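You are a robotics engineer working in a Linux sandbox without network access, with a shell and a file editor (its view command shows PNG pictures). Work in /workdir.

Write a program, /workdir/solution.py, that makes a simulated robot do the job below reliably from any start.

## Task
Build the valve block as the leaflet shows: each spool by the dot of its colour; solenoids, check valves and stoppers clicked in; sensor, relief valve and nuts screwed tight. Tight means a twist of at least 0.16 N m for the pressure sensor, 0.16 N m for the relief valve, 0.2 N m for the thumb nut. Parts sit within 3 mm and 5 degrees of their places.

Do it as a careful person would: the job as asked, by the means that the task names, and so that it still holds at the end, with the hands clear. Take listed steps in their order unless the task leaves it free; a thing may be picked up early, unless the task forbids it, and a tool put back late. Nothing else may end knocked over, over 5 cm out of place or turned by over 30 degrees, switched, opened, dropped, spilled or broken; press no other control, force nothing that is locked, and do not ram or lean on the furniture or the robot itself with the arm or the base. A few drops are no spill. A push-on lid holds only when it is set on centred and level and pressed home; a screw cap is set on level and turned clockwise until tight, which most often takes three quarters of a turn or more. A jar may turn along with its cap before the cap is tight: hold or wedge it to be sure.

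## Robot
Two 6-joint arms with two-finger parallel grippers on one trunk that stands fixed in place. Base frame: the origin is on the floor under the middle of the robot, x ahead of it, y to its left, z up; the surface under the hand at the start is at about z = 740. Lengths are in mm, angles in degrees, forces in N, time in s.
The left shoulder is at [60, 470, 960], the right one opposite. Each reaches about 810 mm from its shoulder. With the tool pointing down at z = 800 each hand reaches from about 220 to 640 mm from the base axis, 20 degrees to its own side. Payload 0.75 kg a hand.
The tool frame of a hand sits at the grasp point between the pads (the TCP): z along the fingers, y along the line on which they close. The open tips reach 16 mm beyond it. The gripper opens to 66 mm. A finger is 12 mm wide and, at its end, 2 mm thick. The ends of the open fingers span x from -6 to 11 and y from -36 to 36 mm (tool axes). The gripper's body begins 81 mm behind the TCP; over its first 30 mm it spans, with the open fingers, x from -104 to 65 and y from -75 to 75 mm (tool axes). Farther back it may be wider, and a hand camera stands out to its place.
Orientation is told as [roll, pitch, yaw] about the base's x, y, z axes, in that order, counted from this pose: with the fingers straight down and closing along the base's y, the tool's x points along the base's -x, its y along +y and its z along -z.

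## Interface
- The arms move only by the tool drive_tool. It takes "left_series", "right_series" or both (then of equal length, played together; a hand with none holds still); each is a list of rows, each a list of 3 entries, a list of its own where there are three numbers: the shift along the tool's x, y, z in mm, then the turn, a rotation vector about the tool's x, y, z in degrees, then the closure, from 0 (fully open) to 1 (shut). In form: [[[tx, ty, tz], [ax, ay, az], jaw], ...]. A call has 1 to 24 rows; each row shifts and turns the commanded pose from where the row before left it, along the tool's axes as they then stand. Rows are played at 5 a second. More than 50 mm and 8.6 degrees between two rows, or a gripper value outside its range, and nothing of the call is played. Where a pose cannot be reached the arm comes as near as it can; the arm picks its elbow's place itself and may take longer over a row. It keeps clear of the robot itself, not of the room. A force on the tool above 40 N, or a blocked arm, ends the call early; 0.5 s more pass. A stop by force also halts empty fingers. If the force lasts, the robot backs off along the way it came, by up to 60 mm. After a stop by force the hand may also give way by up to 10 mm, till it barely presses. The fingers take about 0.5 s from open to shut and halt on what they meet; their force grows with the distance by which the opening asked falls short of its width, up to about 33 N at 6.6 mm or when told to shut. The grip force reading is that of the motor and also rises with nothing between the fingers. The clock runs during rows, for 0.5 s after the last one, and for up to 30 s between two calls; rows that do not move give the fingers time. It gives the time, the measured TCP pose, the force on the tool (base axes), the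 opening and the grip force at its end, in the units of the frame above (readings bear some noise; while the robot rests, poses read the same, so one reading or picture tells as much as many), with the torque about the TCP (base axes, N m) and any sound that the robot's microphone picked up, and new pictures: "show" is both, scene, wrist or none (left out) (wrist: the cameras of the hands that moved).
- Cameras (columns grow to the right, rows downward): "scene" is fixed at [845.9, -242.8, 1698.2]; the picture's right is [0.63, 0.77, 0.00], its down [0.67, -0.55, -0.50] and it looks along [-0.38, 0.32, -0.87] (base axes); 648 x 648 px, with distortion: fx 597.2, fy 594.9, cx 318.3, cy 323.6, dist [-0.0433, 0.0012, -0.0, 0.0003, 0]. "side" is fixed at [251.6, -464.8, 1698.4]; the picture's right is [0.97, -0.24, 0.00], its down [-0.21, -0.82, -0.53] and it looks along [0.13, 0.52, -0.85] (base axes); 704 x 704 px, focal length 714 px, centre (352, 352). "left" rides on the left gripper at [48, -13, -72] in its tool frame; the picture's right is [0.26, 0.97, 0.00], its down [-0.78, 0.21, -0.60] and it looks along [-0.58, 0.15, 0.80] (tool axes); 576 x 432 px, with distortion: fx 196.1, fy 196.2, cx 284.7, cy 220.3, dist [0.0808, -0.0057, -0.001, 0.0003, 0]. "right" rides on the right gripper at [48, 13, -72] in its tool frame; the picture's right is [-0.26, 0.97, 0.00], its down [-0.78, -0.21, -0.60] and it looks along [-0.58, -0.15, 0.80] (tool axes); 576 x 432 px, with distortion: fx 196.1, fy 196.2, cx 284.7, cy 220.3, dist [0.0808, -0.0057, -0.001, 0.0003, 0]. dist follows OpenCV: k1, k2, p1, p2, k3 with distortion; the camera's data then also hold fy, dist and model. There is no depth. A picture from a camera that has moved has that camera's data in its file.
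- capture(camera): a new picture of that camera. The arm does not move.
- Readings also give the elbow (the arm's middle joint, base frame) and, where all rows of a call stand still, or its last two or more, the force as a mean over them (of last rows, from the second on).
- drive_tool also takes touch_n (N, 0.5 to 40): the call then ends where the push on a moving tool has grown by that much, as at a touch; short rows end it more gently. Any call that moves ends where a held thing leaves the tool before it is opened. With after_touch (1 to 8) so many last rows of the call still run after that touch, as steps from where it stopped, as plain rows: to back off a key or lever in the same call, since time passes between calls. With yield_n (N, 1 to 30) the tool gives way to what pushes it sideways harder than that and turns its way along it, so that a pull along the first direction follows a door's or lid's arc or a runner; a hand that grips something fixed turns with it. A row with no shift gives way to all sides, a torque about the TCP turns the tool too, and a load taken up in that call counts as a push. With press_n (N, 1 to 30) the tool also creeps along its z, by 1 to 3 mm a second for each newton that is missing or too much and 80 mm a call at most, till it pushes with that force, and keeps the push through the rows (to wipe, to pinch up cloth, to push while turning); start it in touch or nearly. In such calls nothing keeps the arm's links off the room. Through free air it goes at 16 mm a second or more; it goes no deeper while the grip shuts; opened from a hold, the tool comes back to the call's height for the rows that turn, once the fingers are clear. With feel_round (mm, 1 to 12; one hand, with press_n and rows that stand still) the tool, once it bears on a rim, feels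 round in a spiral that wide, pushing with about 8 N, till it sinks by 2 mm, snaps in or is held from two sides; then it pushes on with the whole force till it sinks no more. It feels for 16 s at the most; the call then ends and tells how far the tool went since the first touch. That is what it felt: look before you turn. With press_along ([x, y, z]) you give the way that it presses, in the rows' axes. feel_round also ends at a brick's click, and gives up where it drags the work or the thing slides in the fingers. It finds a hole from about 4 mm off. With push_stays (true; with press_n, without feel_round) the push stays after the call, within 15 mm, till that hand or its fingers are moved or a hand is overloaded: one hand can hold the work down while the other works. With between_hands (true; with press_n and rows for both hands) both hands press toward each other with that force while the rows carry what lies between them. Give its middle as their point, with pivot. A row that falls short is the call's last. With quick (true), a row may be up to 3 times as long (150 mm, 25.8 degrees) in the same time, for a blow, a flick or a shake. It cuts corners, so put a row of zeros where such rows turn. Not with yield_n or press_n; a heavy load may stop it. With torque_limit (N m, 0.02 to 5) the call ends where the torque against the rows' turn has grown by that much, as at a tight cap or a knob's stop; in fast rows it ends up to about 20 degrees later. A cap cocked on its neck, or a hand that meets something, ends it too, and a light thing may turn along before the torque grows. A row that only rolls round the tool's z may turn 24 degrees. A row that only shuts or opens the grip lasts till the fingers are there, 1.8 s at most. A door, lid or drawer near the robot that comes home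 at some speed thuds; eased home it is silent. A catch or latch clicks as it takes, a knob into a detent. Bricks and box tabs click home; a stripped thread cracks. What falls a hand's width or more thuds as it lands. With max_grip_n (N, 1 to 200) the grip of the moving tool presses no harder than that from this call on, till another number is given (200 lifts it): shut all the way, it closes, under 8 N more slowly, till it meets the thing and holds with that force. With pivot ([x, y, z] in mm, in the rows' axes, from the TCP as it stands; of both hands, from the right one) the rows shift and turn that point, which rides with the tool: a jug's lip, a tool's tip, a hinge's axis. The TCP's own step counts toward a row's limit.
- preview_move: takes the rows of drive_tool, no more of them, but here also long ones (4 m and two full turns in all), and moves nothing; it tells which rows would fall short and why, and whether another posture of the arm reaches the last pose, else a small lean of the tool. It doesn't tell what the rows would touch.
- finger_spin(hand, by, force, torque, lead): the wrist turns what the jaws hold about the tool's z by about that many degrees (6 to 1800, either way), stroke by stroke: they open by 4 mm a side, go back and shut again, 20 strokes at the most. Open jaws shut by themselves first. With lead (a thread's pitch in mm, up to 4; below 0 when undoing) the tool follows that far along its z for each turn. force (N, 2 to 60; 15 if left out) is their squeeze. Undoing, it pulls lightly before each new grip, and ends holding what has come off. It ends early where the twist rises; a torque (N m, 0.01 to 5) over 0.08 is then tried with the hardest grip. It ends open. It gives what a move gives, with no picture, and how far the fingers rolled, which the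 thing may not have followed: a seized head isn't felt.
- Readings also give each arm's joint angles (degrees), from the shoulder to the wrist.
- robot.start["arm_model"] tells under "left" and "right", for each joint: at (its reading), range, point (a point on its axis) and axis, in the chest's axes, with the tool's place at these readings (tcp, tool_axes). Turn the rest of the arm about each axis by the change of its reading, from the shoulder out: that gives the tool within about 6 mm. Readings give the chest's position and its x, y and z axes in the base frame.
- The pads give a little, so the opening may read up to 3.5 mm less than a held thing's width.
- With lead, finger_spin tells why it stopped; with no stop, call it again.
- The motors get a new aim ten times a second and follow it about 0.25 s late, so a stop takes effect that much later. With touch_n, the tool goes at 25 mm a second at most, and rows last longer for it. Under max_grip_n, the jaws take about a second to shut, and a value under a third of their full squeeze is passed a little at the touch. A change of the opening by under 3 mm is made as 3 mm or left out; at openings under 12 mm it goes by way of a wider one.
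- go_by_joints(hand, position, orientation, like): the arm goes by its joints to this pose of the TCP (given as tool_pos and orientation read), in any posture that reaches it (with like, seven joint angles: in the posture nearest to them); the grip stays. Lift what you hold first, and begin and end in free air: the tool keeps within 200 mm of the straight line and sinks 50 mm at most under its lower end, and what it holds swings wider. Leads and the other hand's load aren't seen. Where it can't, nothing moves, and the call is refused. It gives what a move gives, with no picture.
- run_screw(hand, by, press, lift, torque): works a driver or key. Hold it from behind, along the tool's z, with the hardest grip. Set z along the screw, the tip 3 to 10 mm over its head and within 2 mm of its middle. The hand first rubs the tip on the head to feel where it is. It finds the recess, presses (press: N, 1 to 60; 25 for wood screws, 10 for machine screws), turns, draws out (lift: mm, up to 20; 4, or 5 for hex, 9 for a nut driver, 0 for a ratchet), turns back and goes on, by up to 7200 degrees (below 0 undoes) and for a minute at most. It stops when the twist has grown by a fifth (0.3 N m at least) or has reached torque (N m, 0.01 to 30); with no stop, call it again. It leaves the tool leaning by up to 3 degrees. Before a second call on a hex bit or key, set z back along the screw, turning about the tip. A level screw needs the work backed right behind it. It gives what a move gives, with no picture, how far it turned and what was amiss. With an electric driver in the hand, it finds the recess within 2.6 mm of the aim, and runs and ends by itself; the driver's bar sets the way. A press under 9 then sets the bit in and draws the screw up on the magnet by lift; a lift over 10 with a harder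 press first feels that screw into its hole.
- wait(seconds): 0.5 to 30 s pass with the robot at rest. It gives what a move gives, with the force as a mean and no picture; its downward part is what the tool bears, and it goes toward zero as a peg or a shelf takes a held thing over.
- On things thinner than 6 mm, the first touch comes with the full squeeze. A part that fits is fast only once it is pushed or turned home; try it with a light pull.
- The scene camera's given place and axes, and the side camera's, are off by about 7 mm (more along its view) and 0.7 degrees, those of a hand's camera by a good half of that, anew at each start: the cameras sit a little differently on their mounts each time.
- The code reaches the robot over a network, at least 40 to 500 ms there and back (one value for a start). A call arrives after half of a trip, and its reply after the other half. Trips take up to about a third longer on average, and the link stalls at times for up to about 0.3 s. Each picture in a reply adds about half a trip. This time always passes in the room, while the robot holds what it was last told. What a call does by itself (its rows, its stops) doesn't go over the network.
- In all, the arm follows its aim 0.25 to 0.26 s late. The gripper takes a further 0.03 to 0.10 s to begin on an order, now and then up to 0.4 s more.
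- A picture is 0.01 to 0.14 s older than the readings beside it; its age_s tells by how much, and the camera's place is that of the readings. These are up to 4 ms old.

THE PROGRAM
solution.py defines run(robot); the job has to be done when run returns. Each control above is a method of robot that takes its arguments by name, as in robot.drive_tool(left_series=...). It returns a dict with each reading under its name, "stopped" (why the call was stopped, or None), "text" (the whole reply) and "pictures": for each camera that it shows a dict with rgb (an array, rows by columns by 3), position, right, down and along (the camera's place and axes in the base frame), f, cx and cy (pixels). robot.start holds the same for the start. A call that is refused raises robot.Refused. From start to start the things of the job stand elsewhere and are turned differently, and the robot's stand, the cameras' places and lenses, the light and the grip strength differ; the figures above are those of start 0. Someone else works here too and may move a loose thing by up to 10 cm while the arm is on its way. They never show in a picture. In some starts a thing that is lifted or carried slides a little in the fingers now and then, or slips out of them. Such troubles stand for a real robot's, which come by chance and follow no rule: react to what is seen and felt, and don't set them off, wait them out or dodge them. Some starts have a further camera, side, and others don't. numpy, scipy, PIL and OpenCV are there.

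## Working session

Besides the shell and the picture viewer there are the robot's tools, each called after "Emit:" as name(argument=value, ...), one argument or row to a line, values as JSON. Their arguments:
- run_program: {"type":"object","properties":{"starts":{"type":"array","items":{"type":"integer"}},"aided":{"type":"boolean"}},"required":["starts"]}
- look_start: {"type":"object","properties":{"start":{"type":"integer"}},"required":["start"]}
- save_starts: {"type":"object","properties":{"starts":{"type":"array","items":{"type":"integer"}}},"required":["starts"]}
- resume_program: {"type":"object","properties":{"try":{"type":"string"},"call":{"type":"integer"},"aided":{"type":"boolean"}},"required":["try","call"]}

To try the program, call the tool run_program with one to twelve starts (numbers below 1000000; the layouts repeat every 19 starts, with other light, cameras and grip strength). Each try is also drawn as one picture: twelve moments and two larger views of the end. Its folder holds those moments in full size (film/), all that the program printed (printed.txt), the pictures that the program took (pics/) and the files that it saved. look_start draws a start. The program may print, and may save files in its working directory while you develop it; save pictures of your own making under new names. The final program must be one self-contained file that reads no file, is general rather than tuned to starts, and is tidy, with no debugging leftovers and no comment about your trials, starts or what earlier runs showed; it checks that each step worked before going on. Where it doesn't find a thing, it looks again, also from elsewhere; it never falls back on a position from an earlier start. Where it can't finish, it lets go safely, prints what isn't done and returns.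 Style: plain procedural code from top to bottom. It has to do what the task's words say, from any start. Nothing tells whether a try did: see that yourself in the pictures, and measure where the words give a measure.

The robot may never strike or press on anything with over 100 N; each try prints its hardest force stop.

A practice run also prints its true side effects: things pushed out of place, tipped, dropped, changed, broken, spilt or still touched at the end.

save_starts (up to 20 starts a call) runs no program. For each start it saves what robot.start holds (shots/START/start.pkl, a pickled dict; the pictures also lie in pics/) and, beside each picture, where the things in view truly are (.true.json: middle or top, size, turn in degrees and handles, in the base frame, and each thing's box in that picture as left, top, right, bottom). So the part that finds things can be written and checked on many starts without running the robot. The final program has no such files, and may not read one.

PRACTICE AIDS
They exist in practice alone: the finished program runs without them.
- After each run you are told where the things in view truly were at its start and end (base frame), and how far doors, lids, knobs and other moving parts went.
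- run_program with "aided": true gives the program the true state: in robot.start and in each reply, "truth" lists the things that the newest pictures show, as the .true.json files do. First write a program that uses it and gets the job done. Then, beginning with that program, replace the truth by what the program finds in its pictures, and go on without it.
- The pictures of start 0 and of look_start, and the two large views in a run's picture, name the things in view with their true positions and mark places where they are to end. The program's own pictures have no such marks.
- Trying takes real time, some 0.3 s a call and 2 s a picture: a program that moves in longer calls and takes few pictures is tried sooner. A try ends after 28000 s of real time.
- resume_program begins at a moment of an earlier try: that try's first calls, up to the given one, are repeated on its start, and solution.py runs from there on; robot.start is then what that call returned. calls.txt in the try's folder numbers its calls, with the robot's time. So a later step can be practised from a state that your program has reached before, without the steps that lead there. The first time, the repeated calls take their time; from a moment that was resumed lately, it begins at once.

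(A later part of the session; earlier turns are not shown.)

```bash
cd /workdir; cat src/35_bench.py src/40_parts.py
```

```text
# ---------------------------------------------------------------- colours and the bench

def bench_grid(step):
    block = STATE["fixture"]["block"]
    xs, ys = np.arange(block[0] - 320, block[0] + 480, step), np.arange(block[1] - 800, block[1] + 800, step)
    return np.stack(np.meshgrid(xs, ys, [TABLE_Z], indexing="ij"), -1)[:, :, 0]


def balance_colours(views):
    """Finds each camera's colour gains from the mat round the block."""
    grid = bench_grid(12).reshape(-1, 3)
    grid = grid[(np.abs(grid[:, :2] - STATE["fixture"]["block"][:2]) < [200, 550]).all(1)]
    for camera in {view["camera"] for view in views}:
        seen = []
        for view in views:
            if view["camera"] == camera:
                uv = project(view, grid)
                seen.append(sample(view["rgb"], uv[in_picture(view, uv, 2) & ~unseen(view, uv)]) + 1.0)
        seen = np.concatenate(seen + [MAT_RGB[None]])
        green = seen[:, 1] / np.maximum(seen[:, 0], 0.9 * seen[:, 2]) * (seen[:, 1] > 50)
        STATE["gain"][camera] = MAT_RGB / np.median(seen[green >= np.percentile(green, 95) - 0.07], 0)


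def likelihoods(view):
    """Log likelihood of each pixel under each colour."""
    if "colour table" not in STATE:
        red, blue, level = np.meshgrid(np.arange(80) * 0.03 - 0.9, np.arange(90) * 0.03 - 1.6, np.arange(32) * 0.1 + 2.5,
                                       indexing="ij")
        STATE["colour table"] = np.array([
            10 * (-np.log(su * sw * (high - low)) - 4 * np.log(1 + (((red - u) / su) ** 2 + ((blue - w) / sw) ** 2) / 6)
                  - 3 * np.log(1 + ((level - np.clip(level, low, high)) / 0.2) ** 2)).ravel()
            for u, su, w, sw, low, high in COLOURS.values()]).round().astype(np.int16)
    smooth = cv2.GaussianBlur(view["rgb"].astype(np.float32), (0, 0), 0.6)
    r, g, b = cv2.split(cv2.log(smooth * STATE["gain"][view["camera"]].astype(np.float32) + 10))
    code = ((np.clip((r - g + 0.915) / 0.03, 0, 79).astype(np.int32) * 90 + np.clip((b - g + 1.615) / 0.03, 0, 89).astype(np.int32)) * 32
            + np.clip((np.maximum(np.maximum(r, g), b) - 2.45) / 0.1, 0, 31).astype(np.int32))
    return STATE["colour table"].take(code, 1)


def box_points(pose, half):
    edge = np.linspace(-1, 1, 7)
    rim = np.array([(x, y, 0) for x in edge for y in edge if max(abs(x), abs(y)) == 1]) * np.append(half, 0)
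    top = pose[:3] + rim @ about(2, pose[3]).T
    return np.vstack([top, top * [1, 1, 0] + UP * TABLE_Z])


def leaflet_points(pose, local):
    return np.append(pose[..., :2], pose[..., :1] * 0 + TABLE_Z, -1)[..., None, :] + local @ back(about(2, pose[..., 2]))


def evidence(view):
    """For each colour, how much more a pixel looks like it than like the bare scene there: -100 to 100."""
    if "evidence" not in view:
        like = likelihoods(view)
        coarse = np.stack(np.meshgrid(*(np.arange(0, size, 4.0) + 1.5 for size in like.shape[:0:-1])), -1)
        spot = on_level(view, coarse, TABLE_Z)[..., :2]
        low, high = STATE["bench"]
        bench = cv2.resize(((spot > low) & (spot < high)).all(-1).astype(np.uint8), like.shape[:0:-1], interpolation=0)
        if "leaflet" in STATE:
            corners = np.array([(x, y * LEAFLET_HALF, z) for y in np.linspace(-1, 1, 7)
                                for x, z in ((0, 0), (LEAFLET_LEAN / 2, LEAFLET_HEIGHT / 2), (LEAFLET_LEAN, LEAFLET_HEIGHT), (LEAFLET_DEPTH, 0))])
            bench[outline(view, leaflet_points(STATE["leaflet"], corners), 4) > 0] = 0
        front = on_fixture("block", [(x, y, z) for y in (-85, -30, 30, 85) for x, z in ((-48, -15), (-48, -45), (-64, -45))])
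        ground = {"tray": 1 - bench, "steel": 1 - bench, "black": 1 - bench, "red": 0 * bench, "blue": 0 * bench}
        for pose, half, colour in fixed_boxes():
            covered = outline(view, box_points(pose, half), 2)
            for name in {"tray": ("tray",), "steel": ("steel", "black", "tray"), "black": ("black",)}[colour]:
                ground[name] = ground[name] | covered
        for y in BORE_Y:
            covered = outline(view, on_fixture("block", ring(8) * 6 + [DOT_X, y, 0]), 2)
            ground["red"], ground["blue"] = ground["red"] | covered, ground["blue"] | covered
        bare = np.maximum(like[0], -40)
        for name, covered in ground.items():
            bare = np.where(covered, np.maximum(bare, like[CLASSES.index(name)]), bare)
        rival = np.maximum(like.max(0) - 25, bare)
        view["evidence"] = np.clip(3 * (like - rival), -100, 100).astype(np.int8)
        view["bench"] = bench & ~outline(view, front, 2) if view["p"][0] < front[:, 0].max() else bench
    return view["evidence"]


def mat_pixels(view):
    """1 where a pixel looks like the mat, -1 where it doesn't, 0 where the robot hides it."""
    like = likelihoods(view)
    return np.where(view["hidden"], 0, np.sign(like[0] - like[1:].max(0))).astype(np.float32)


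def find_bench(views):
    """Finds the mat's extent, the cells where it was seen bare, and the leaflet's stand."""
    grid, mats = bench_grid(6), [mat_pixels(view) for view in views]
    votes = np.array([sample(mat, project(view, grid)) * (rays(view, project(view, grid))[..., 2] < -0.35) for view, mat in zip(views, mats)])
    bare = (votes > 0.5).sum(0) > 0.3 * (votes < -0.5).sum(0)
    labels, _ = ndimage.label(ndimage.binary_opening(bare, np.ones((4, 4))))
    mat = labels == np.bincount(labels[labels > 0]).argmax()
    rows, columns = (np.nonzero(mat.sum(k) > 0.2 * mat.sum(k).max())[0] for k in (1, 0))
    STATE["bench"] = (grid[rows[0], columns[0], :2], grid[rows[-1], columns[-1], :2])

    across = np.linspace(-1, 1, 9) * (LEAFLET_HALF - 6)
    card = np.array([(h * LEAFLET_LEAN, y, h * LEAFLET_HEIGHT) for h in (0.02, 0.1, 0.5, 0.95) for y in across])
    round_it = np.array([(x, y, 0) for x in (-6, -25) for y in across]
                        + [(x, side * (LEAFLET_HALF + y), 0) for x in (3, 20) for y in (6, 20) for side in (1, -1)])
    sign = np.append(-np.ones(len(card)), np.ones(len(round_it)))

    def score(poses):
        points = leaflet_points(poses, np.vstack([card, round_it]))
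        return sum(sample(mat, project(view, points)) @ sign for view, mat in zip(views, mats))

    block = STATE["fixture"]["block"]
    poses = np.stack(np.meshgrid(block[0] + np.arange(110, 380, 22), block[1] + np.arange(-300, 301, 50), np.arange(-24, 25, 8)), -1)
    poses = poses.reshape(-1, 3)
    random = np.random.default_rng(0)
    for size in (1, 1, 0.5, 0.5, 0.25, 0.15):
        poses = poses[np.argsort(-score(poses))[:6]]
        poses = np.vstack([poses, (poses + random.normal(size=(25, 6, 3)) * [10, 25, 4] * size).reshape(-1, 3)])
    STATE["leaflet"] = poses[score(poses).argmax()]
    STATE["heights"] = height_map()


# ---------------------------------------------------------------- the shape of the parts

def stack(kind):
    """Lower ends, upper ends, radii and colours of a part's cylinders; heights count from its middle."""
    key = ("stack", kind)
    if key not in STATE:
        tops, radii, colours = zip(*SHAPES[kind]["stack"])
        tops = np.array(tops, float)
        STATE[key] = (np.append(0, tops[:-1]) - tops[-1] / 2, tops - tops[-1] / 2, np.array(radii, float),
                      np.array([CLASSES.index(colour) for colour in colours]))
    return STATE[key]


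def half_length(kind):
    return SHAPES[kind]["stack"][-1][0] / 2


def frames(kind, p, axis, eye):
    """For parts seen from an eye: axes toward the eye (up for the strap), sideways and along, and the angle of view."""
    toward = unit(eye - p) if kind != "strap" else UP
    along = (toward * axis).sum(-1, keepdims=True)
    front = unit(toward - along * axis + 1e-7 * cross(axis, np.array([0.3, 0.5, 0.8])))
    return np.stack([front, cross(axis, front), axis + 0 * front], -2), np.degrees(np.arccos(np.clip(along[..., 0], -1, 1)))


def cast_strap(part, origin, directions):
    frame = frames("strap", part["p"], part["axis"], None)[0]
    start, way = (origin - part["p"]) @ frame.T, directions @ frame.T + 1e-9
    distance = (np.linspace(-0.5, 0.5, 7) * STRAP_THICKNESS - start[..., :1]) / way[..., :1]
    side, along = (np.abs(start[..., k, None] + distance * way[..., k, None]) for k in (1, 2))
    solid = np.hypot(np.maximum(side - 4, 0), np.maximum(along - 97, 0)) < 11
    for y, radius in STRAP_HOLES:
        solid &= np.hypot(side, along - y) > radius
    distance = np.where(solid, distance, np.inf).min(-1)
    return distance, CLASSES.index("blue") * np.isfinite(distance)


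def cast(part, origin, directions):
    """How far lines run till they meet a part (infinite if they don't), and the colour there (0 if they don't)."""
    if part["kind"] == "strap":
        return cast_strap(part, origin, directions)
    low, high, radii, colours = stack(part["kind"])
    origin = origin - part["p"]
    height, rise = origin @ part["axis"], directions @ part["axis"] + 1e-9
    start, way = origin - height[..., None] * part["axis"], directions - rise[..., None] * part["axis"]
    speed = (way * way).sum(-1) + 1e-12
    nearest = -(start * way).sum(-1) / speed
    room = (radii ** 2 - ((start + nearest[..., None] * way) ** 2).sum(-1, keepdims=True)) / speed[..., None]
    chord = np.sqrt(np.maximum(room, 0))
    ends = [(end - height[..., None]) / rise[..., None] for end in (low, high)]
    entry = np.maximum(np.minimum(*ends), nearest[..., None] - chord)
    entry[(room <= 0) | (entry > np.minimum(np.maximum(*ends), nearest[..., None] + chord))] = np.inf
    distance, colour = entry.min(-1), colours[entry.argmin(-1)]
    met = np.isfinite(distance)
    gone = np.where(met, distance, 0)
    level, radius = height + gone * rise, np.linalg.norm(start + gone[..., None] * way, axis=-1)
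    for end, hole in zip((low[0], high[-1]), SHAPES[part["kind"]]["holes"]):
        colour = np.where((np.abs(level - end) < 0.01) & (radius < hole), CLASSES.index("hole"), colour)
    return distance, colour * met


def rims(kind):
    """Points on the sharp edges of a part, in its own frame, and the edges' directions there."""
    key = ("rims", kind)
    if key not in STATE:
        points, tangents = [], []
        if kind == "strap":
            circle = ring(20)[:, [2, 0, 1]]
            flat = [circle * radius + UP * y for y, radius in STRAP_HOLES] + [circle * 11 + np.sign(circle.round(6)) * [0, 4, 97]]
            flat += [np.array([(0, 15 * side, z) for z in np.arange(-90, 91, 7.5)]) for side in (1, -1)]
            ways = [cross(np.array([1.0, 0, 0]), circle)] * (len(flat) - 2) + [UP + 0 * flat[-1]] * 2
            points = [line + [x * STRAP_THICKNESS, 0, 0] for line in flat for x in (0.5, -0.5)]
            tangents = [way for way in ways for _ in range(2)]
        else:
            low, high, radii, _ = stack(kind)
            circles = {(round(z, 2), r) for ends in (low, high) for z, r in zip(ends, radii)}
            for z, r in sorted(circles | set(zip((low[0], high[-1]), SHAPES[kind]["holes"]))):
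                circle = ring(2 * int(r * 1.2))
                points.append(circle * r + UP * z)
                tangents.append(cross(UP, circle))
        STATE[key] = np.concatenate(points), np.concatenate(tangents)
    return STATE[key]


def hull_points(part):
    return part["p"] + rims(part["kind"])[0] @ frames(part["kind"], part["p"], part["axis"], part["p"] + UP)[0]


def template(kind):
    """Points spread over the face that a part shows from each angle of view, with their colours and the area of each."""
    key = ("template", kind)
    if key not in STATE:
        part, size, rows = {"kind": kind, "p": np.zeros(3), "axis": UP}, half_length(kind) + 10, []
        spread = (np.arange(2400)[:, None] * [0.7548777, 0.5698403] % 1 * 2 - 1) * [16, size]
        for angle in np.arange(0, 181, 10) if kind != "strap" else [90]:
            toward = about(1, angle) @ UP
            aims = spread @ np.array([[0, 1, 0], cross(toward, np.array([0.0, 1, 0]))])
            if kind == "strap":
                aims = aims[np.isfinite(cast({**part, "axis": np.array([1.0, 0, 0])}, aims[:, ::-1] + UP * 50, -UP)[0])]
                points, colour = aims + [STRAP_THICKNESS / 2, 0, 0], np.full(len(aims), CLASSES.index("blue"))
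            else:
                distance, colour = cast(part, toward * 220, unit(aims - toward * 220))
                points = toward * 220 + unit(aims - toward * 220)[colour > 0] * distance[colour > 0, None]
                colour = colour[colour > 0]
            take = np.arange(110) % len(points)
            rows.append((points[take], colour[take], 64 * size * len(points) / len(spread) / len(take)))
        STATE[key] = [np.array(column * (19 // len(rows))) for column in zip(*rows)]
    return STATE[key]


def part_edges(part, view):
    """Points on a part's outline and on the borders between its colours: place, pixel, normal, colours in and out."""
    frame = frames(part["kind"], part["p"], part["axis"], view["p"])[0]
    away = (view["p"] - part["p"]) @ frame[0]
    points, tangents = ([a] for a in rims(part["kind"]))
    for low, high, radius, _ in zip(*stack(part["kind"])):
        for side in (1, -1) if away > radius and part["kind"] != "strap" else ():
            z = np.arange(low + 1.2, high - 0.5, 2.5)[:, None]
            points.append(np.array([radius / away, side * np.sqrt(1 - (radius / away) ** 2), 0]) * radius + UP * z)
            tangents.append(UP + 0 * z)
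    points, tangents = part["p"] + np.concatenate(points) @ frame, np.concatenate(tangents) @ frame
    line = points - view["p"]
    across = unit(cross(line, tangents))
    reach, colour = cast(part, view["p"], unit(line + np.array([-0.15, 0.15, -1.3, 1.3])[:, None, None] * across))
    keep = ((reach[:2].min(0) > np.linalg.norm(line, axis=1) - 1.5) & (colour[0] != colour[1])
            & (colour[:2] == colour[2:]).all(0))
    flip = np.where((colour[:2] == CLASSES.index("hole")).any(0) & (colour[:2] > 0).all(0), colour[0] == CLASSES.index("hole"), reach[3] < reach[2])
    points, tangents, across, colour, flip = points[keep], tangents[keep], across[keep], colour[:2, keep], flip[keep]
    uv, ahead, beside = project(view, points + 0.1 * np.array([0 * across, tangents, np.where(flip[:, None], -across, across)]))
    normal = unit((ahead - uv)[:, ::-1] * [1, -1])
    normal *= np.sign(((beside - uv) * normal).sum(1, keepdims=True))
    return (points, uv, normal) + tuple(np.where(flip, colour[::-1], colour))


# ---------------------------------------------------------------- finding the parts

def pixel_index(view, uv):
    """Flat indices of the pixels nearest to places in a picture."""
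    height, width = view["rgb"].shape[:2]
    return (np.minimum(np.maximum(uv[..., 1] + 0.5, 0), height - 1).astype(np.int32) * width
            + np.minimum(np.maximum(uv[..., 0] + 0.5, 0), width - 1).astype(np.int32))


def part_pixels(view, part):
    points = hull_points(part)
    along = (points - part["p"]) @ part["axis"]
    if part["kind"] == "strap":
        return outline(view, points, 1)
    mask = 0
    for low, high, radius, _ in zip(*stack(part["kind"])):
        thin = np.linalg.norm(points - part["p"] - along[:, None] * part["axis"], axis=1) < radius + 0.1
        mask = mask | outline(view, points[thin & (along > low - 0.1) & (along < high + 0.1)], 1)
    return mask


def free_pixels(view, others):
    """The pixels that are taken neither by the robot nor by the other parts."""
    taken = view["hidden"].copy()
    taken[[0, -1]] = taken[:, [0, -1]] = 1
    for part in others:
        if in_picture(view, project(view, part["p"]), -150):
            taken |= part_pixels(view, part)
    view["free"] = taken == 0
    return view


def match(kind, p, axis, views):
    """For many poses of a part: the area that the views show in its colours, and the area that they could show."""
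    points, colours, areas = template(kind)
    shown = possible = 0
    for view in views:
        frame, angle = frames(kind, p, axis, view["p"])
        row = np.round(angle / 10).astype(int)
        world = (p[:, None] + points[row] @ frame).astype(np.float32)
        index = pixel_index(view, project(view, world))
        free = view["free"].take(index) & (world[..., 2] > height_at(STATE["heights"], world) - 1)
        value = evidence(view).take(colours[row] * view["free"].size + index)
        weight = free * np.where(colours == CLASSES.index("steel"), 0.4, 1.0)[row] * areas[row, None]
        shown, possible = shown + (weight * value).sum(1) / 100, possible + weight.sum(1)
    return shown / len(views), possible / len(views)


def gap_below(kind, p, axis):
    """How far parts in these poses float above the table and fixtures; negative where they sink into them."""
    if kind == "strap":
        under = p[:, None] + axis[:, None] * np.arange(-100, 101, 8.0)[:, None] - UP * STRAP_THICKNESS / 2
    else:
        low, high, radii, _ = stack(kind)
        down = unit(axis * axis[:, 2:] - UP + 1e-6)
        along = np.linspace(low, high, 3).T
        under = p[:, None, None] + axis[:, None, None] * along[..., None] + down[:, None, None] * radii[:, None, None]
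        under = under.reshape(len(p), -1, 3)
    return (under[..., 2] - height_at(STATE["heights"], under)).min(1)


def oddness(kind, p, axis):
    """How unlikely it is that parts rest in these poses, from 0 up."""
    gap = gap_below(kind, p, axis)
    pocket = (axis[:, 2] > 0.98) & (height_at(STATE["heights"], p) > TABLE_Z + 14)
    gap = np.where(pocket & (gap < 0), np.minimum(gap + 14, 0), gap)
    tilt = np.degrees(np.arccos(np.clip(np.abs(axis[:, 2]), 0, 1)))
    return (np.minimum(np.abs(gap) / 25, 1.5) + np.minimum(np.minimum(tilt, 90 - tilt) / 150, 0.1)
            + 0.05 * (axis[:, 2] < -0.5))


def best_views(views, p, count):
    """The views that show a place best."""
    around, rated = p + np.vstack([ring(4) * 9, UP * 8]), []
    for k, view in enumerate(views):
        uv = project(view, around)
        if in_picture(view, uv, 2).any() and view["time"] >= stirred(p):
            seen = (in_picture(view, uv, 2) & ~unseen(view, uv) & in_sight(STATE["heights"], around, view["p"])).mean()
            if seen > 0.5:
                rated.append((np.linalg.norm(view["p"] - p) / view["f"][0] / seen ** 3, k))
    return [views[k] for coarse, k in sorted(rated)[:count] if coarse < 3.2]


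def stirred(p):
    """The last time at which things are known to have moved near a place."""
    return max([time for place, time in STATE["stirred"] if np.linalg.norm(place[:2] - p[:2]) < 45], default=-1.0)


def climb(kind, p, axis, views, sizes):
    """Random search from the best of some poses of a part. Gives the part with its merit."""
    random, area = np.random.default_rng(0), template(kind)[2].mean() * 110
    turning = 150 / half_length(kind)
    for size in tuple(sizes) + (0,):
        shown, possible = match(kind, p, axis, views)
        merit = shown - 0.5 * area * oddness(kind, p, axis)
        best = np.argsort(-merit)[:3]
        if size:
            p, axis = np.repeat(p[best], 14, 0), np.repeat(axis[best], 14, 0)
            jump = random.normal(size=(2, len(p), 3)) * size * (np.arange(len(p)) % 14 > 0)[:, None]
            jump[:, 1::2, 2] = 0
            jump[1, 1::2] *= np.abs(axis[1::2, 2:]) < 0.99
            p, axis = p + jump[0] * 2.5, unit(axis + jump[1] * np.radians(turning))
    k = best[0]
    return {"kind": kind, "p": p[k], "axis": axis[k], "merit": merit[k], "share": merit[k] / max(possible[k], 0.3 * area)}


def guesses(kind, colour, view, pixel):
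    """Poses of a part in which its piece of some colour lies behind a pixel."""
    low, high, radii, colours = stack(kind)
    along = np.average((low + high) / 2, weights=(high - low) * radii * (colours == colour))
    axes = np.vstack([UP, -UP, ring(16), unit(ring(10) + UP * 0.7)]) if kind != "strap" else ring(72)[:36]
    ray = rays(view, pixel)
    places = view["p"] + ray * ((TABLE_Z + np.arange(4, 100, 4.0) - view["p"][2]) / min(ray[2], -0.05))[:, None]
    p, axes = (places[:, None] - along * axes).reshape(-1, 3), np.tile(axes, (len(places), 1))
    if kind == "strap":
        p, axes = (p + axes * np.arange(-60, 61, 15.0)[:, None, None]).reshape(-1, 3), np.tile(axes, (9, 1))
    likely = oddness(kind, p, axes) < 0.24
    return p[likely], axes[likely]


def blobs(view, colours, least, most):
    """Patches of some colours that nothing explains yet: coarseness of the view there, pixel, place on the bench."""
    mask = (evidence(view)[colours].max(0) > 55) & view["free"] & (view["bench"] > 0)
    _, _, stats, middles = cv2.connectedComponentsWithStats(cv2.morphologyEx(mask.astype(np.uint8), cv2.MORPH_OPEN, np.ones((3, 3))))
    if len(stats) < 2:
        return []
    places = on_level(view, middles[1:], TABLE_Z + 18)
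    scale = np.linalg.norm(places - view["p"], axis=1) / view["f"][0]
    area = stats[1:, 4] * scale ** 2
    return [(scale[k] + 60 / area[k], middles[k + 1], places[k]) for k in np.nonzero((area > least) & (area < most) & (scale < 2.6))[0]]


def explain(kinds, colours, view, pixel, place, views):
    """The parts that could lie behind a patch of colour, the likeliest first."""
    near = [view] + [other for other in best_views(views, place, 3) if other is not view][:2]
    options = []
    for kind in kinds:
        p, axes = guesses(kind, [colour for colour in colours if colour in stack(kind)[3]][0], view, pixel)
        if len(p):
            options.append(climb(kind, p, axes, near, (1,)))
    top = max([part["merit"] for part in options], default=0)
    found = []
    for part in options:
        if part["share"] > 0.03 and part["merit"] > 0.4 * top:
            near = best_views(views, part["p"], 4) or [view]
            for way in (1, -1) if part["kind"] in ("nut", "stopper") else (1,):
                best = climb(part["kind"], part["p"][None], way * part["axis"][None], near, (1.5, 1, 0.6, 0.3))
                found.append({**best, "views": near})
    return sorted(found, key=lambda part: -part["merit"])


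def find_parts(fresh, views, known, wanted):
    """Finds further parts of the wanted kinds (so many of each) among the unexplained patches of the fresh views."""
    wanted, found, doubtful = dict(wanted), [], []
    for view in views:
        free_pixels(view, known)

    def accept(part):
        wanted[part["kind"]] -= 1
        found.append(part)
        for view in views:
            if in_picture(view, project(view, part["p"]), -150):
                view["free"] &= part_pixels(view, part) == 0
        for other in doubtful:
            if np.linalg.norm(other["p"] - part["p"]) < half_length(part["kind"]) + 80:
                other.update(climb(other["kind"], other["p"][None], other["axis"][None], other["views"], ()))

    for names, least, most in ((("blue",), 900, 1e5), (("orange",), 50, 900), (("blue",), 50, 2000), (("plum", "red"), 50, 1200),
                               (("yellow", "brass"), 50, 1500), (("black",), 170, 2500)):
        colours, tried = [CLASSES.index(name) for name in names], []
        kinds = [kind for kind in wanted if np.isin(stack(kind)[3], colours).any() and (kind == "strap") == (least > 500)]
        if not any(wanted[kind] > 0 for kind in kinds):
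            continue
        seeds = [(view,) + blob for view in fresh for blob in blobs(view, colours, least, most)]
        for view, _, pixel, place in sorted(seeds, key=lambda seed: seed[1]):
            open_kinds = [kind for kind in kinds if wanted[kind] > 0]
            ray = rays(view, pixel)
            again = sum(np.linalg.norm(cross(spot - view["p"], ray)) < 14 for spot in tried)
            if not open_kinds or not view["free"].take(pixel_index(view, pixel)) or again > 1:
                continue
            options = explain(open_kinds, colours, view, pixel, place, views)
            tried.append(options[0]["p"] if options else place)
            if options and options[0]["share"] > 0.45 and len(options[0]["views"]) > 1 and not any(
                    overlap(options[0], other) for other in known + found):
                accept(options[0])
            else:
                doubtful += options
    while doubtful:
        doubtful.sort(key=lambda part: part["merit"] * max(part["share"], 0) * (len(part["views"]) > 1 or 0.6))
        part = doubtful.pop()
        if part["share"] > 0.2 and wanted[part["kind"]] > 0 and not any(overlap(part, other) for other in known + found):
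            accept(part)
    return found


def overlap(one, other):
    """Whether the cores of two parts run through each other."""
    cores = [part["p"] + part["axis"] * np.linspace(-1, 1, 15)[:, None] * (half_length(part["kind"]) - 6) for part in (one, other)]
    return np.linalg.norm(cores[0][:, None] - cores[1], axis=2).min() < 8


def found_edges(part, view, reach):
    """The edges of a part that a view shows: point, pixel found, normal and weight."""
    points, uv, normal, inner, outer = part_edges(part, view)
    offsets = np.arange(-reach - 2, reach + 2.01, 0.5)
    line = uv[:, None] + normal[:, None] * offsets[:, None]
    index, strength = pixel_index(view, line), evidence(view).reshape(len(CLASSES), -1)
    inside = (strength[inner[:, None], index] - strength[outer[:, None], index] * (outer > 0)[:, None]) / 100.0
    step = ndimage.convolve1d(inside, [-1, -1, -1, -1, 0, 1, 1, 1, 1], axis=1)[:, 4:-4] / 4
    colour = np.sqrt(sample(view["rgb"], line).astype(np.float32))
    slope = np.linalg.norm(ndimage.gaussian_filter1d(colour, 1.2, axis=1, order=1), axis=2)[:, 4:-4]
    value = slope * np.clip(step, 0, 1) * view["free"].ravel()[index][:, 4:-4]
    k = np.clip(value.argmax(1), 1, value.shape[1] - 2)
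    a, b, c = (value[np.arange(len(k)), k + d] for d in (-1, 0, 1))
    offset = offsets[k + 4] + np.clip(0.25 * (a - c) / np.minimum(a - 2 * b + c, -1e-6), -0.5, 0.5)
    free = np.take_along_axis(view["free"].ravel()[index], k[:, None] + [1, 4, 7], 1).all(1)
    good = ((b >= np.maximum(a, c)) & (b > 0.05) & free & (points[:, 2] > height_at(STATE["heights"], points) - 0.5)
            & in_sight(STATE["heights"], points + UP, view["p"]))
    return points[good], (uv + normal * offset[:, None])[good], normal[good], np.minimum(b[good] / 0.3, 1)


def fit_part(part, views, reaches, prior):
    """Moves a part onto its edges in the views. The prior gives further misses for trial places and axes."""
    p, axis, steps = part["p"], part["axis"], np.vstack([np.zeros(5), np.eye(5) * 0.01])
    for reach in reaches:
        scales = [np.linalg.norm(view["p"] - p) / view["f"][0] for view in views]
        edges = [found_edges({**part, "p": p, "axis": axis}, view, np.ceil(max(reach / scale, 1.5)))
                 for view, scale in zip(views, scales)]
        across, x = np.array(square_to(axis)), np.zeros(5)
        for _ in range(3):
            tried = x + steps
            turns = turn(tried[:, 3:] @ across)
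            misses = [prior(p + tried[:, :3], turns @ axis)]
            weights = [np.ones(misses[0].shape[1])]
            for view, scale, (points, found, normal, weight) in zip(views, scales, edges):
                moved = p + tried[:, None, :3] + (points - p) @ back(turns)
                misses.append(((project(view, moved) - found) * normal).sum(2) * scale)
                weights.append(weight / (1 + (misses[-1][0] / max(0.25 * reach, 0.5 * scale)) ** 2)
                               * 25 / max(weight.sum(), 25) / (0.2 + 0.6 * scale) ** 2)
            miss, weight = np.hstack(misses), np.concatenate(weights)
            slope = (miss[1:] - miss[0]).T / 0.01
            information = slope.T @ (slope * weight[:, None]) + np.diag([0.02] * 3 + [0.004] * 2)
            x = x - np.linalg.solve(information, slope.T @ (weight * miss[0]))
        p, axis = p + x[:3], turn(x[3:] @ across) @ axis
    return {**part, "p": p, "axis": axis, "scatter": np.linalg.inv(information)}


def refine(part, views):
    """The exact pose of a resting part. One that nearly stands or lies level is taken to do so."""
    kind = part["kind"]

    def resting(weight, level):
        def prior(p, axis):
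            tilt = np.degrees(axis[:, :2] if abs(axis[0, 2]) > 0.7 else axis[:, 2:])
            gap = gap_below(kind, p[:1], axis[:1]) + p[:, 2] - p[0, 2]
            return np.column_stack([tilt * level, gap * weight * (abs(gap[0]) < 5)])
        return prior

    part = fit_part(part, views, (4, 2.5, 1.5), resting(0.4, 0.03))
    tilt = angle_between(part["axis"], UP)
    if min(tilt, abs(tilt - 90), 180 - tilt) < min(110 / half_length(kind), 8):
        part = fit_part(part, views, (1.5,), resting(0.7, 2.0))
    shown, possible = match(kind, part["p"][None], part["axis"][None], views)
    return {**part, "share": shown[0] / max(possible[0], 1.0), "seen": possible[0] / (template(kind)[2].mean() * 110)}
```

```bash
cd /workdir; cat src/50_plan.py src/55_looking.py src/60_handling.py
```

```text
# ---------------------------------------------------------------- planning the grasps

CRAMPED = np.array([np.inf, 8.0, 4.5, 2.2, 0.8, 0.0, 0.0, 0.0])
HOVER = 45.0
REGRASP_COST = 9.0


def thickness_between(kind, p, axis):
    """The width at which the fingers meet a part that lies in their middle plane."""
    if kind == "strap":
        return 2 * stack(kind)[2][0]
    face = np.array([(x, 0, z) for z in np.arange(15, -40, -2.0)
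                     for x in np.linspace(*(np.interp(z, FINGER[:, 0], FINGER[:, k]) for k in (1, 2)), 9)]) - p
    low, high, radii, _ = stack(kind)
    along = (face @ axis)[:, None]
    room = (radii ** 2 - (face ** 2).sum(1, keepdims=True) + along ** 2) * (along > low) * (along < high)
    return 2 * np.sqrt(max(room.max(), 0))


def grasps(kind):
    """The ways to hold a part, in the tool frame. The usual ones grip it where it can be fitted from."""
    key = ("grasps", kind)
    if key not in STATE:
        rows, (depth, *heights) = [], GRIPS[kind]
        for height in heights:
            for less, play in ((0, 9.0), (3 * (depth < 9), 6.5), (12 - depth, 6.5)):
                for axis in about(1, -np.arange(-180, 180, 7.5)) @ -UP:
                    p = np.array([3.5, 0, depth + less]) - (height - half_length(kind)) * axis
                    width, usual = thickness_between(kind, p, axis), (height == heights[0] or kind == "strap") and depth + less < 12
                    cost = 0.3 * less + (play < 9) + 2 * (height != heights[0]) + 3 * (depth + less >= 12)
                    rows.append((p, axis, [0, 1, 0], width, width + play, cost, usual))
        for side in (1, -1) if half_length(kind) < 30 else ():
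            length = 2 * half_length(kind)
            rows += [([x, 0, depth], [0, side, 0], [1, 0, 0], length, length + 8, 4 + abs(x - 3.5), False)
                     for depth in (7, 9.5) for x in (0, 3.5, 7)]
        STATE[key] = dict(zip(("p", "axis", "across", "width", "opening", "cost", "usual"), map(np.array, zip(*rows))))
    return STATE[key]


def grasp(kind, index):
    return {"kind": kind, **{name: column[index] for name, column in grasps(kind).items()}}


def tool_for(held, p, axis, line):
    """The tool pose that puts a held part at a place and along an axis, with the grasp's cross line along a given line."""
    line = unit(line - axis * (line * axis).sum(-1, keepdims=True))
    axes = (np.stack([axis + 0 * line, line, cross(axis + 0 * line, line)], -1)
            @ np.stack([held["axis"], held["across"], cross(held["axis"], held["across"])], -2))
    return p - apply(axes, held["p"]), axes


def way_in(axes):
    """The steepest line along which the open fingers pass by what lies between them."""
    return unit(UP - axes[..., 1] * axes[..., 2:, 1])


def cross_lines(kind, axis, exact):
    """The lines square to a part's axis along which it may be gripped."""
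    rolls = np.arange(0, 360, 7.5 if exact else 20)
    if abs(axis[2]) < 0.7:
        rolls = np.add.outer([0.0, 180.0], np.arange(-50, 51, 10) if exact else [-20, 0, 20]).ravel()
    rolls = np.radians([0, 180] if kind == "strap" else rolls)
    u, v = square_to(axis)
    return np.outer(np.cos(rolls), u) + np.outer(np.sin(rolls), v)


def tool_cost(hand, p, axes, rise, opening, maps, floor):
    """How awkward tool poses are that are reached from above: infinite where they can't be had."""
    q = posture(hand, p, axes)
    good = np.nonzero(slack(hand, q) > 0)[0]
    room = np.full(len(q), -1.0)
    room[good] = np.minimum(slack(hand, q[good]), slack(hand, posture(hand, p[good] + way_in(axes[good]) * rise, axes[good])))
    cost = np.where(room > 0, np.maximum(14 - room, 0) / 5 + np.maximum(25 - q[:, 4], 0) / 8 + np.abs(q[:, 3]) / 70 + np.abs(q[:, 5]) / 250
                    + (angle_between(axes[:, :, 2], -UP) / 35) ** 2 + np.abs(axes[:, 2, 1]) * 6, np.inf)
    good = np.nonzero(room > 0)[0]
    if maps is not None and len(good):
        fingers = (finger_points(0) + opening[good, None, None, None] * np.array([[[0, 0.5, 0]], [[0, -0.5, 0]]])).reshape(len(good), -1, 3)
        fingers = (p[good, None] + fingers @ back(axes[good])).astype(np.float32)
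        free = (fingers[..., 2] > height_at(maps[..., 0], fingers) - 0.8).all(1)
        cost[good[~free]], good, fingers = np.inf, good[free], fingers[free]
        if len(good):
            fingers[..., 2] = np.maximum(fingers[..., 2], floor + 9.5)
            body = arm_clearance(hand, maps, q[good], np.zeros((0, 3)))
            margin = np.minimum(np.maximum(clearance(maps, fingers), 0), np.where(body < 8, body * 0.6, body))
            cost[good] += CRAMPED[np.searchsorted(MARGINS, margin, side="right")]
    return cost


def loosened(held, axis, slip):
    """Grasps in which the closing fingers are to swing a part round by some degrees and to shift it by some mm, and its axis then."""
    swing, shift = slip
    return ({**held, "p": held["p"] + [0, shift, 0], "opening": held["opening"] + 0.7 * abs(swing) + 2 * abs(shift)},
            about(2, swing) @ axis)


def grasp_costs(kind, places, axis, wanted, maps=None, rise=HOVER, slip=(0, 0)):
    """For a part at some places: the cost of each wanted grasp by each hand, and its cross line."""
    table, axis = loosened(grasps(kind), axis, slip)
    lines, wanted = cross_lines(kind, axis, maps is not None), wanted & (table["opening"] <= FULL_OPENING)
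    shift, axes = tool_for({name: table[name][:, None] for name in ("p", "axis", "across")}, np.zeros(3), axis, lines[None])
    kept = np.nonzero((axes[..., 2, 2] < -0.5) & (np.abs(axes[..., 2, 1]) < 0.6) & wanted[:, None])
    p, axes = (places[:, None] + shift[kept]).reshape(-1, 3), np.tile(axes[kept], (len(places), 1, 1))
    opening = np.tile(table["opening"][kept[0]], len(places))
    costs = np.full((len(places), 2) + shift.shape[:2], np.inf, np.float32)
    floor = height_at(STATE["heights"], places[0] + ring(4) * 4).min()
    for k, hand in enumerate(SIDE):
        costs[:, k][:, kept[0], kept[1]] = tool_cost(hand, p, axes, rise, opening, maps, floor).reshape(len(places), -1)
    return costs.min(-1) + table["cost"] / 2, lines[costs.argmin(-1)]


def pick_costs(part, maps, freedom):
    """For each hand and grasp: the cost of taking a part up, the cross line, and the slip as the fingers close."""
    kind, table = part["kind"], grasps(part["kind"])
    slips = [(0, 0)]
    if freedom > 2 and kind != "strap":
        slips += [(0, 7), (0, -7), (0, 14), (0, -14), (0, 21), (0, -21)]
        if abs(part["axis"][2]) < 0.3:
            slips += [(swing * a, shift * b) for swing, shift in ((15, 0), (30, 0), (43, 0), (15, 9), (30, 4)) for a in (1, -1) for b in (1, -1)]
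    slips = np.array(list(dict.fromkeys(slips)))
    middle = (np.abs(((table["p"] - [3.5, 0, 9]) * table["axis"]).sum(1)) < 14) & (table["axis"][:, 1] == 0)
    costs, lines = (np.concatenate(column) for column in zip(*(
        grasp_costs(kind, part["p"][None], part["axis"], (table["usual"] | (freedom > 1)) & (middle | (slip[0] == 0)), maps, slip=slip)
        for slip in slips)))
    costs = costs + (np.abs(slips) @ [0.11, 0.25] + 2 * slips.any(1))[:, None, None]
    best = costs.argmin(0)
    return costs.min(0) + part.get("failed", 0), np.take_along_axis(lines, best[None, ..., None], 0)[0], slips[best]


def seat(kind, x, y):
    """A part as it is to sit in the block."""
    half = STRAP_THICKNESS / 2 if kind == "strap" else half_length(kind)
    axis = about(2, STATE["fixture"]["block"][3])[:, 1] if kind == "strap" else UP
    return {"kind": kind, "p": on_fixture("block", [x, y, FITS[kind][2] + half]), "axis": axis}


def raised_to(seat, height):
    """The middle of a part that stands over its seat with its lower end at some height over the block's top."""
    return seat["p"] + UP * (height - FITS[seat["kind"]][2])


def seat_costs(seat, maps):
    kind, (meets, let_go, _) = seat["kind"], FITS[seat["kind"]]
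    costs, lines = grasp_costs(kind, raised_to(seat, let_go)[None], seat["axis"], grasps(kind)["usual"], maps, meets - let_go + 28)
    return costs[0], lines[0]


def free_places(kind, maps, near):
    """Places on the mat with room for a part and the fingers, the nearest to a point first."""
    low, high = STATE["bench"]
    xs, ys = np.arange(low[0] + 55, STATE["fixture"]["block"][0] + 60, 14), np.arange(low[1] + 55, high[1] - 55, 14)
    grid = np.stack(np.meshgrid(xs, ys, [TABLE_Z]), -1).reshape(-1, 3)
    around = np.vstack([ring(8) * 12, ring(16) * (half_length(kind) + 10)]) + UP * 9.5
    grid = grid[clearance(maps, grid[:, None] + around) >= MARGINS[-1]]
    places = np.zeros((0, 3))
    for place in grid[np.argsort(np.linalg.norm(grid[:, :2] - near[:2], axis=1))]:
        if len(places) < 40 and np.linalg.norm(places - place, axis=1).min(initial=99) > 50:
            places = np.vstack([places, place])
    return places


def stations(kind, maps, near, wanted):
    """Poses in which a part can be put down to be gripped anew, with a first guess at the costs of the grasps there."""
    places, poses, costs = free_places(kind, maps, near), [], [np.zeros((0, 2, len(wanted)))]
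    for axis in [UP] * (kind != "check valve") + list(ring(12)) if len(places) else []:
        middles = places + UP * (half_length(kind) if axis[2] else stack(kind)[2].max())
        poses += [{"kind": kind, "p": p, "axis": axis} for p in middles]
        costs.append(grasp_costs(kind, middles, axis, wanted)[0] + 1.5)
    return poses, np.concatenate(costs)


def plan_move(part, seats, freedom, to_seat=True):
    """The next move of a part toward one of some seats. Freedom 1 allows ways over the table, 2 any grasp, 3 slips."""
    kind, maps, usual = part["kind"], obstacles(part), grasps(part["kind"])["usual"]
    source, source_lines, slips = pick_costs(part, maps, freedom)
    ends, onward = list(seats), np.zeros(len(seats))
    costs, lines = (list(column) for column in zip(*(seat_costs(seat, maps) for seat in seats)))
    costs, wanted = np.array(costs), usual | (source.min(0) < source.min() + 4)
    if freedom and kind != "strap" and np.isfinite(source).any():
        poses, guessed = stations(kind, obstacles(), (part["p"] + seats[0]["p"]) / 2, wanted)
        ends, lines, costs = ends + poses, lines + [None] * len(poses), np.concatenate([costs, guessed])
        onward = np.append(onward, np.full(len(poses), np.inf))
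    barred = np.where((np.arange(len(ends)) < len(seats))[:, None, None] & (slips.any(-1) | (not to_seat)), np.inf, 0)
    for _ in range(40):
        rests = [onward]
        for _ in range(2):
            holding = (costs + rests[-1][:, None, None]).min(0)
            rests.append(np.minimum(onward, (costs + holding).min((1, 2)) + REGRASP_COST))
        chain, start = [], source + barred
        for rest in rests[::-1]:
            options = start + costs + rest[:, None, None]
            chain.append((options.min(),) + np.unravel_index(options.argmin(), options.shape))
            start = costs[chain[-1][1]]
            if chain[-1][1] < len(seats):
                break
        vague = [end for _, end, _, _ in chain if lines[end] is None]
        if not vague or not np.isfinite(chain[0][0]):
            break
        for end in vague:
            costs[end], lines[end] = (a[0] for a in grasp_costs(kind, ends[end]["p"][None], ends[end]["axis"], wanted, maps))
    total, end, hand, index = chain[0]
    if not np.isfinite(total) or lines[end] is None:
        return {"cost": np.inf}
    return {"cost": total, "part": part, "hand": list(SIDE)[hand], "grasp": index, "slip": slips[hand, index], "end": ends[end],
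            "to seat": end < len(seats), "line": source_lines[hand, index], "end line": lines[end][hand, index],
            "pick cost": source[hand, index]}


def best_move(parts, seats):
    """The best move of any of some parts; more freedom is taken only where the moves without it are awkward."""
    best = {"cost": np.inf}
    for freedom, enough in enumerate((REGRASP_COST + 6, REGRASP_COST + 14, REGRASP_COST + 20, np.inf)):
        best = min([best] + [plan_move(part, seats, freedom) for part in parts], key=lambda move: move["cost"])
        if best["cost"] < enough:
            break
    return best


# ---------------------------------------------------------------- looking with the hands

def park(hand):
    goal = posture(hand, np.array([300.0, SIDE[hand] * 560, 1020]), tool_axes(0))
    if np.abs(joints_now(hand) - goal).max() > 5:
        travel(hand, goal, obstacles())


def take_turn(hand):
    """Gets the other arm out of the way."""
    for other in SIDE:
        if other != hand:
            park(other)


def hand_view(hand, reply):
    return make_view(reply["pictures"][hand], hand)


def look_postures(hand, target, maps, distances):
    """Postures in free air from which a hand's camera sees a place ahead of the open fingers, and where the camera is then."""
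    yaw, pitch, distance = (a.ravel() for a in np.meshgrid(np.arange(-180, 180, 15.0), np.arange(-50, 51, 10.0), distances))
    axes = np.concatenate([tool_axes(yaw, pitch)] + [tool_axes(yaw, pitch * 0.5) @ about(0, roll) for roll in (-25, 25)])
    eye = target - apply(axes, np.tile(distance, 3)[:, None] * (MOUNT_AXES[hand] @ unit([0, -0.5, 1])))
    q = posture(hand, eye - axes @ MOUNT_PLACE[hand], axes)
    good = np.nonzero((slack(hand, q) > 3) & (q[:, 4] > 20) & (eye[:, 2] - target[2] > 0.5 * np.tile(distance, 3)))[0]
    good = good[in_sight(maps[..., 0], target + UP * 4, eye[good])]
    if len(good):
        good = good[arm_clearance(hand, maps, q[good], finger_points(FULL_OPENING)[:, ::2]) >= MARGINS[-1]]
    return q[good], eye[good]


def look_from_aside(hand, part, next_q):
    """A picture of a part that adds the most to the one from the next posture."""
    q, eye = look_postures(hand, part["p"], obstacles(part), (150, 190, 240))
    if not len(q):
        return []
    toward, other = eye - part["p"], camera_pose(hand, next_q, ARM[hand]["error"] * np.repeat([0, 1], 6))[0] - part["p"]
    cost = (np.maximum(50 - angle_between(toward, other), 0) + np.linalg.norm(toward, axis=1) / 4 + np.abs(q - next_q).max(1) / 6
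            + np.abs(angle_between(toward, part["axis"]) - 90) / 3)
    return [hand_view(hand, travel(hand, q[cost.argmin()], obstacles(), 2, "wrist"))]


def measure(part, views):
    others = [other for other in STATE["loose"] + STATE["fitted"] if other is not part]
    views = [free_pixels(view, others) for view in views]
    new = climb(part["kind"], part["p"][None], part["axis"][None], views, (2, 1.5, 1, 0.5))
    new = refine(new, views)
    if abs(new["axis"][2]) > 0.97:
        new["axis"] = UP * np.sign(new["axis"][2])
    return new


# ---------------------------------------------------------------- taking up and putting down

def height_over(hand, p):
    return pose_now(hand)[0][2] - p[2]


def grasp_pose(move):
    """The grasp of a move with the tool pose for it, from where the part is now thought to be."""
    part = move["part"]
    held, axis = loosened(grasp(part["kind"], move["grasp"]), part["axis"], move["slip"])
    return (held,) + tool_for(held, part["p"], axis, move["line"])


def sink(hand, p, axes, way):
    """Goes the last bit down to a tool pose. Gives the height at which the tool stays over it."""
    above = max(height_over(hand, p), 1.0) / way[2]
    steer(hand, postures(hand, p + way * np.outer([0.7, 0.4, 0.2, 0.07, 0], above), axes))
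    extra = 0.0
    for _ in range(2):
        if height_over(hand, p) > 0.8:
            extra += min(height_over(hand, p), 2.5)
            steer(hand, postures(hand, (p - UP * extra)[None], axes))
    return height_over(hand, p)


def withdraw(hand, height=HOVER, **options):
    """Lifts the tool clear of what lies between the fingers."""
    p, axes = pose_now(hand)
    path = posture(hand, p + way_in(axes) * np.outer([0.05, 0.12, 0.25, 0.45, 0.7, 1], height), axes)
    path = path[~np.isnan(path).any(1)]
    return steer(hand, path if len(path) else [joints_now(hand) - [0, 5, 0, 0, 0, 0]], **options)


def still_held(hand):
    if ARM[hand]["width"] < ARM[hand]["held"]["grip"] - 2.5:
        raise Trouble("the %s slipped out of the fingers" % ARM[hand]["held"]["kind"])


def take_up(move):
    """Looks closely at a part, grips it and lifts it. Tells whether the move still holds after the look."""
    hand, part = move["hand"], move["part"]
    take_turn(hand)
    set_order(hand)
    held, p, axes = grasp_pose(move)
    hover = postures(hand, p + way_in(axes) * HOVER, axes)
    ARM[hand]["jaw"] = 0.0
    views = look_from_aside(hand, part, hover)
    views.append(hand_view(hand, travel(hand, hover, obstacles(), 2, "wrist")))
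    new = measure(part, views)
    shifted = np.linalg.norm(new["p"] - part["p"]) > 5 or angle_between(new["axis"], part["axis"]) > 10
    part.update(p=new["p"], axis=new["axis"])
    if shifted:
        return False
    held, p, axes = grasp_pose(move)
    ARM[hand]["jaw"] = closure(held["opening"])
    home_in(hand, p + way_in(axes) * 17, axes, GRIP_POINT, 1.8)
    if sink(hand, p, axes, way_in(axes)) > 3.5:
        withdraw(hand)
        raise Trouble("the fingers did not get down beside the " + part["kind"])
    p, axes = pose_now(hand)
    set_opening(hand, 0, 3, show="wrist")
    if not any(move["slip"]) and not held["axis"][1]:
        held.update(p=axes.T @ (part["p"] - p) * [1, 0, 1], axis=unit(axes.T @ part["axis"] * [1, 0, 1]))
    ARM[hand]["held"] = {**held, "p": held["p"] * [1, 0, 1], "grip": ARM[hand]["width"]}
    STATE["loose"] = [other for other in STATE["loose"] if other is not part]
    if ARM[hand]["width"] < 3:
        raise Trouble("the fingers closed on nothing")
    withdraw(hand)
    still_held(hand)
    return True


def let_go(hand, **options):
    relax(hand)
    set_opening(hand, ARM[hand]["held"]["width"] + 7.5, 3)
    ARM[hand]["held"] = None
    return withdraw(hand, **options)


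def lower(hand, p, axes, goal, push=0.0, step=3.0):
    """Leads the tool straight down to a height over p, with a push that grows on the way. Gives the height reached."""
    height = max(height_over(hand, p), goal)
    count = max(int((height - goal) / step) + 1, 3 if push else 1)
    share = np.arange(1, count + 1) / count
    steer(hand, postures(hand, p + np.outer(height + share * (goal - height), UP), axes), push=push * share)
    return height_over(hand, p)


def put_down(move):
    hand, end = move["hand"], move["end"]
    p, axes = tool_for(ARM[hand]["held"], end["p"], end["axis"], move["end line"])
    travel(hand, postures(hand, p + UP * HOVER, axes), obstacles())
    steer(hand, postures(hand, p + np.outer([30, 18, 11, 7], UP), axes))
    still_held(hand)
    lower(hand, p, axes, -3)
    STATE["loose"].append(dict(end))
    let_go(hand)


# ---------------------------------------------------------------- fitting

def feel_for_hole(hand, p, axes, force):
    """Lets the arm feel round for a hole. Gives the place p, shifted to where it found one."""
    relax(hand)
    play(hand, [], 3, press_n=force, feel_round=4, press_along=(axes.T @ -UP).tolist())
    set_order(hand)
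    return np.append(pose_now(hand)[0][:2], p[2])


def lead_in(hand, kind, p, axes):
    """Leads the held part from over its hole down to where it is let go. Tells whether it got there."""
    (meets, release, _), began = FITS[kind], STATE["time"]
    for depth in sorted({max(meets - 5, release), max(min(meets - 5, -5), release)}, reverse=True):
        if lower(hand, p, axes, depth - 1) > depth + 2 and lower(hand, p, axes, depth - 1, 5) > depth + 2 and STATE["click"] <= began:
            p = feel_for_hole(hand, p, axes, 10)
            if height_over(hand, p) > depth + 2.5 and STATE["click"] <= began:
                return False
    if kind in CLICKING:
        for push in (8, 18, 24, 30):
            if STATE["click"] <= began:
                lower(hand, p, axes, max(release - 2, height_over(hand, p) - (14 if push < 10 else 4)), push, 4)
        return STATE["click"] > began
    for push in (0, 4, 8):
        if height_over(hand, p) > release + 1.5:
            lower(hand, p, axes, max(release - 0.5, height_over(hand, p) - 14), push, 5)
    return height_over(hand, p) < release + 4


def put_in(move):
    """Brings the held part over its seat and leads it in."""
    hand, seat, held = move["hand"], move["end"], ARM[move["hand"]]["held"]
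    kind, meets = seat["kind"], FITS[seat["kind"]][0]
    p, axes = tool_for(held, raised_to(seat, 0), seat["axis"], move["end line"])
    travel(hand, postures(hand, p + UP * (meets + 26), axes), obstacles(), 1, "wrist")
    still_held(hand)
    tip = held["p"] - held["axis"] * half_length(kind) * (kind != "strap")
    home_in(hand, p + UP * (meets + 5), axes, tip, 0.9)
    good = lead_in(hand, kind, p, axes)
    STATE["fitted"].append({**seat, "p": raised_to(seat, max(height_over(hand, p), FITS[kind][2])) if kind in SCREWING else seat["p"]})
    let_go(hand, rest=1, show="wrist")
    return good


def turning_grasp(part):
    """The hand, grasp and cross lines, in clockwise order, for the longest easy stroke round an upright part."""
    kind, maps, best = part["kind"], obstacles(part), (np.inf,)
    table, lines = grasps(kind), ring(48)[::-1]
    for index in np.nonzero(table["usual"] & (table["axis"][:, 2] < -0.85) & (table["cost"] == 0))[0]:
        held = grasp(kind, index)
        held["p"] = held["p"] - [3.5, 0, 0]
        p, axes = tool_for(held, part["p"], UP, lines)
        for hand in SIDE:
            costs = tool_cost(hand, p, axes, 25, np.full(len(p), held["width"] + 7.5), maps, STATE["fixture"]["block"][2])
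            q = posture(hand, p, axes)
            for count in (24, 20, 16, 13, 10, 8, 6):
                runs = (np.arange(len(p))[:, None] + np.arange(count)) % len(p)
                smooth = np.nan_to_num(np.abs(np.diff(q[runs], axis=1)), nan=99).max((1, 2)) < 25
                total = np.where(smooth, costs[runs].max(1) + 60 / count + abs(held["axis"][0]) * 12, np.inf)
                if total.min() < best[0]:
                    best = (total.min(), hand, held, lines[runs[total.argmin()]])
    if not np.isfinite(best[0]):
        raise Trouble("no hand can turn the " + kind)
    return best[1:]


def screw_tight(part, seat):
    """Turns a part clockwise, stroke by stroke, till the twist stops two strokes running."""
    hand, held, lines = turning_grasp(part)
    take_turn(hand)
    opening, tight, turned = held["width"] + 7.5, 0, 0.0
    p, axes = tool_for(held, part["p"], UP, lines)
    ARM[hand]["jaw"] = closure(opening)
    travel(hand, postures(hand, p[0] + UP * HOVER, axes[0]), obstacles())
    home_in(hand, p[0] + UP * 20, axes[0], GRIP_POINT, 0.8)
    sink(hand, p[0], axes[0], UP)
    while tight < 2 and turned < 3600:
        set_opening(hand, 0, 2)
        down = np.linspace(0.5, 2.0, len(p))[:, None] * UP
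        path = postures(hand, p - down, axes)
        reply = steer(hand, path[1:], torque_limit=TIGHTENING_TORQUE)
        reached = np.abs(path - joints_now(hand)).max(1).argmin()
        turned += 7.5 * reached
        tight = tight + 1 if reply["stopped"] else 0
        part["p"] = np.append(part["p"][:2], max(part["p"][2] - 7.5 * reached / 360 * 1.5, seat["p"][2]))
        p, axes = tool_for(held, part["p"], UP, lines)
        set_opening(hand, opening, 2, show="wrist")
        if tight < 2:
            steer(hand, postures(hand, p[:reached][::-1], axes[:reached][::-1]) if reached else path[:1])
    withdraw(hand, rest=2, show="wrist")
```

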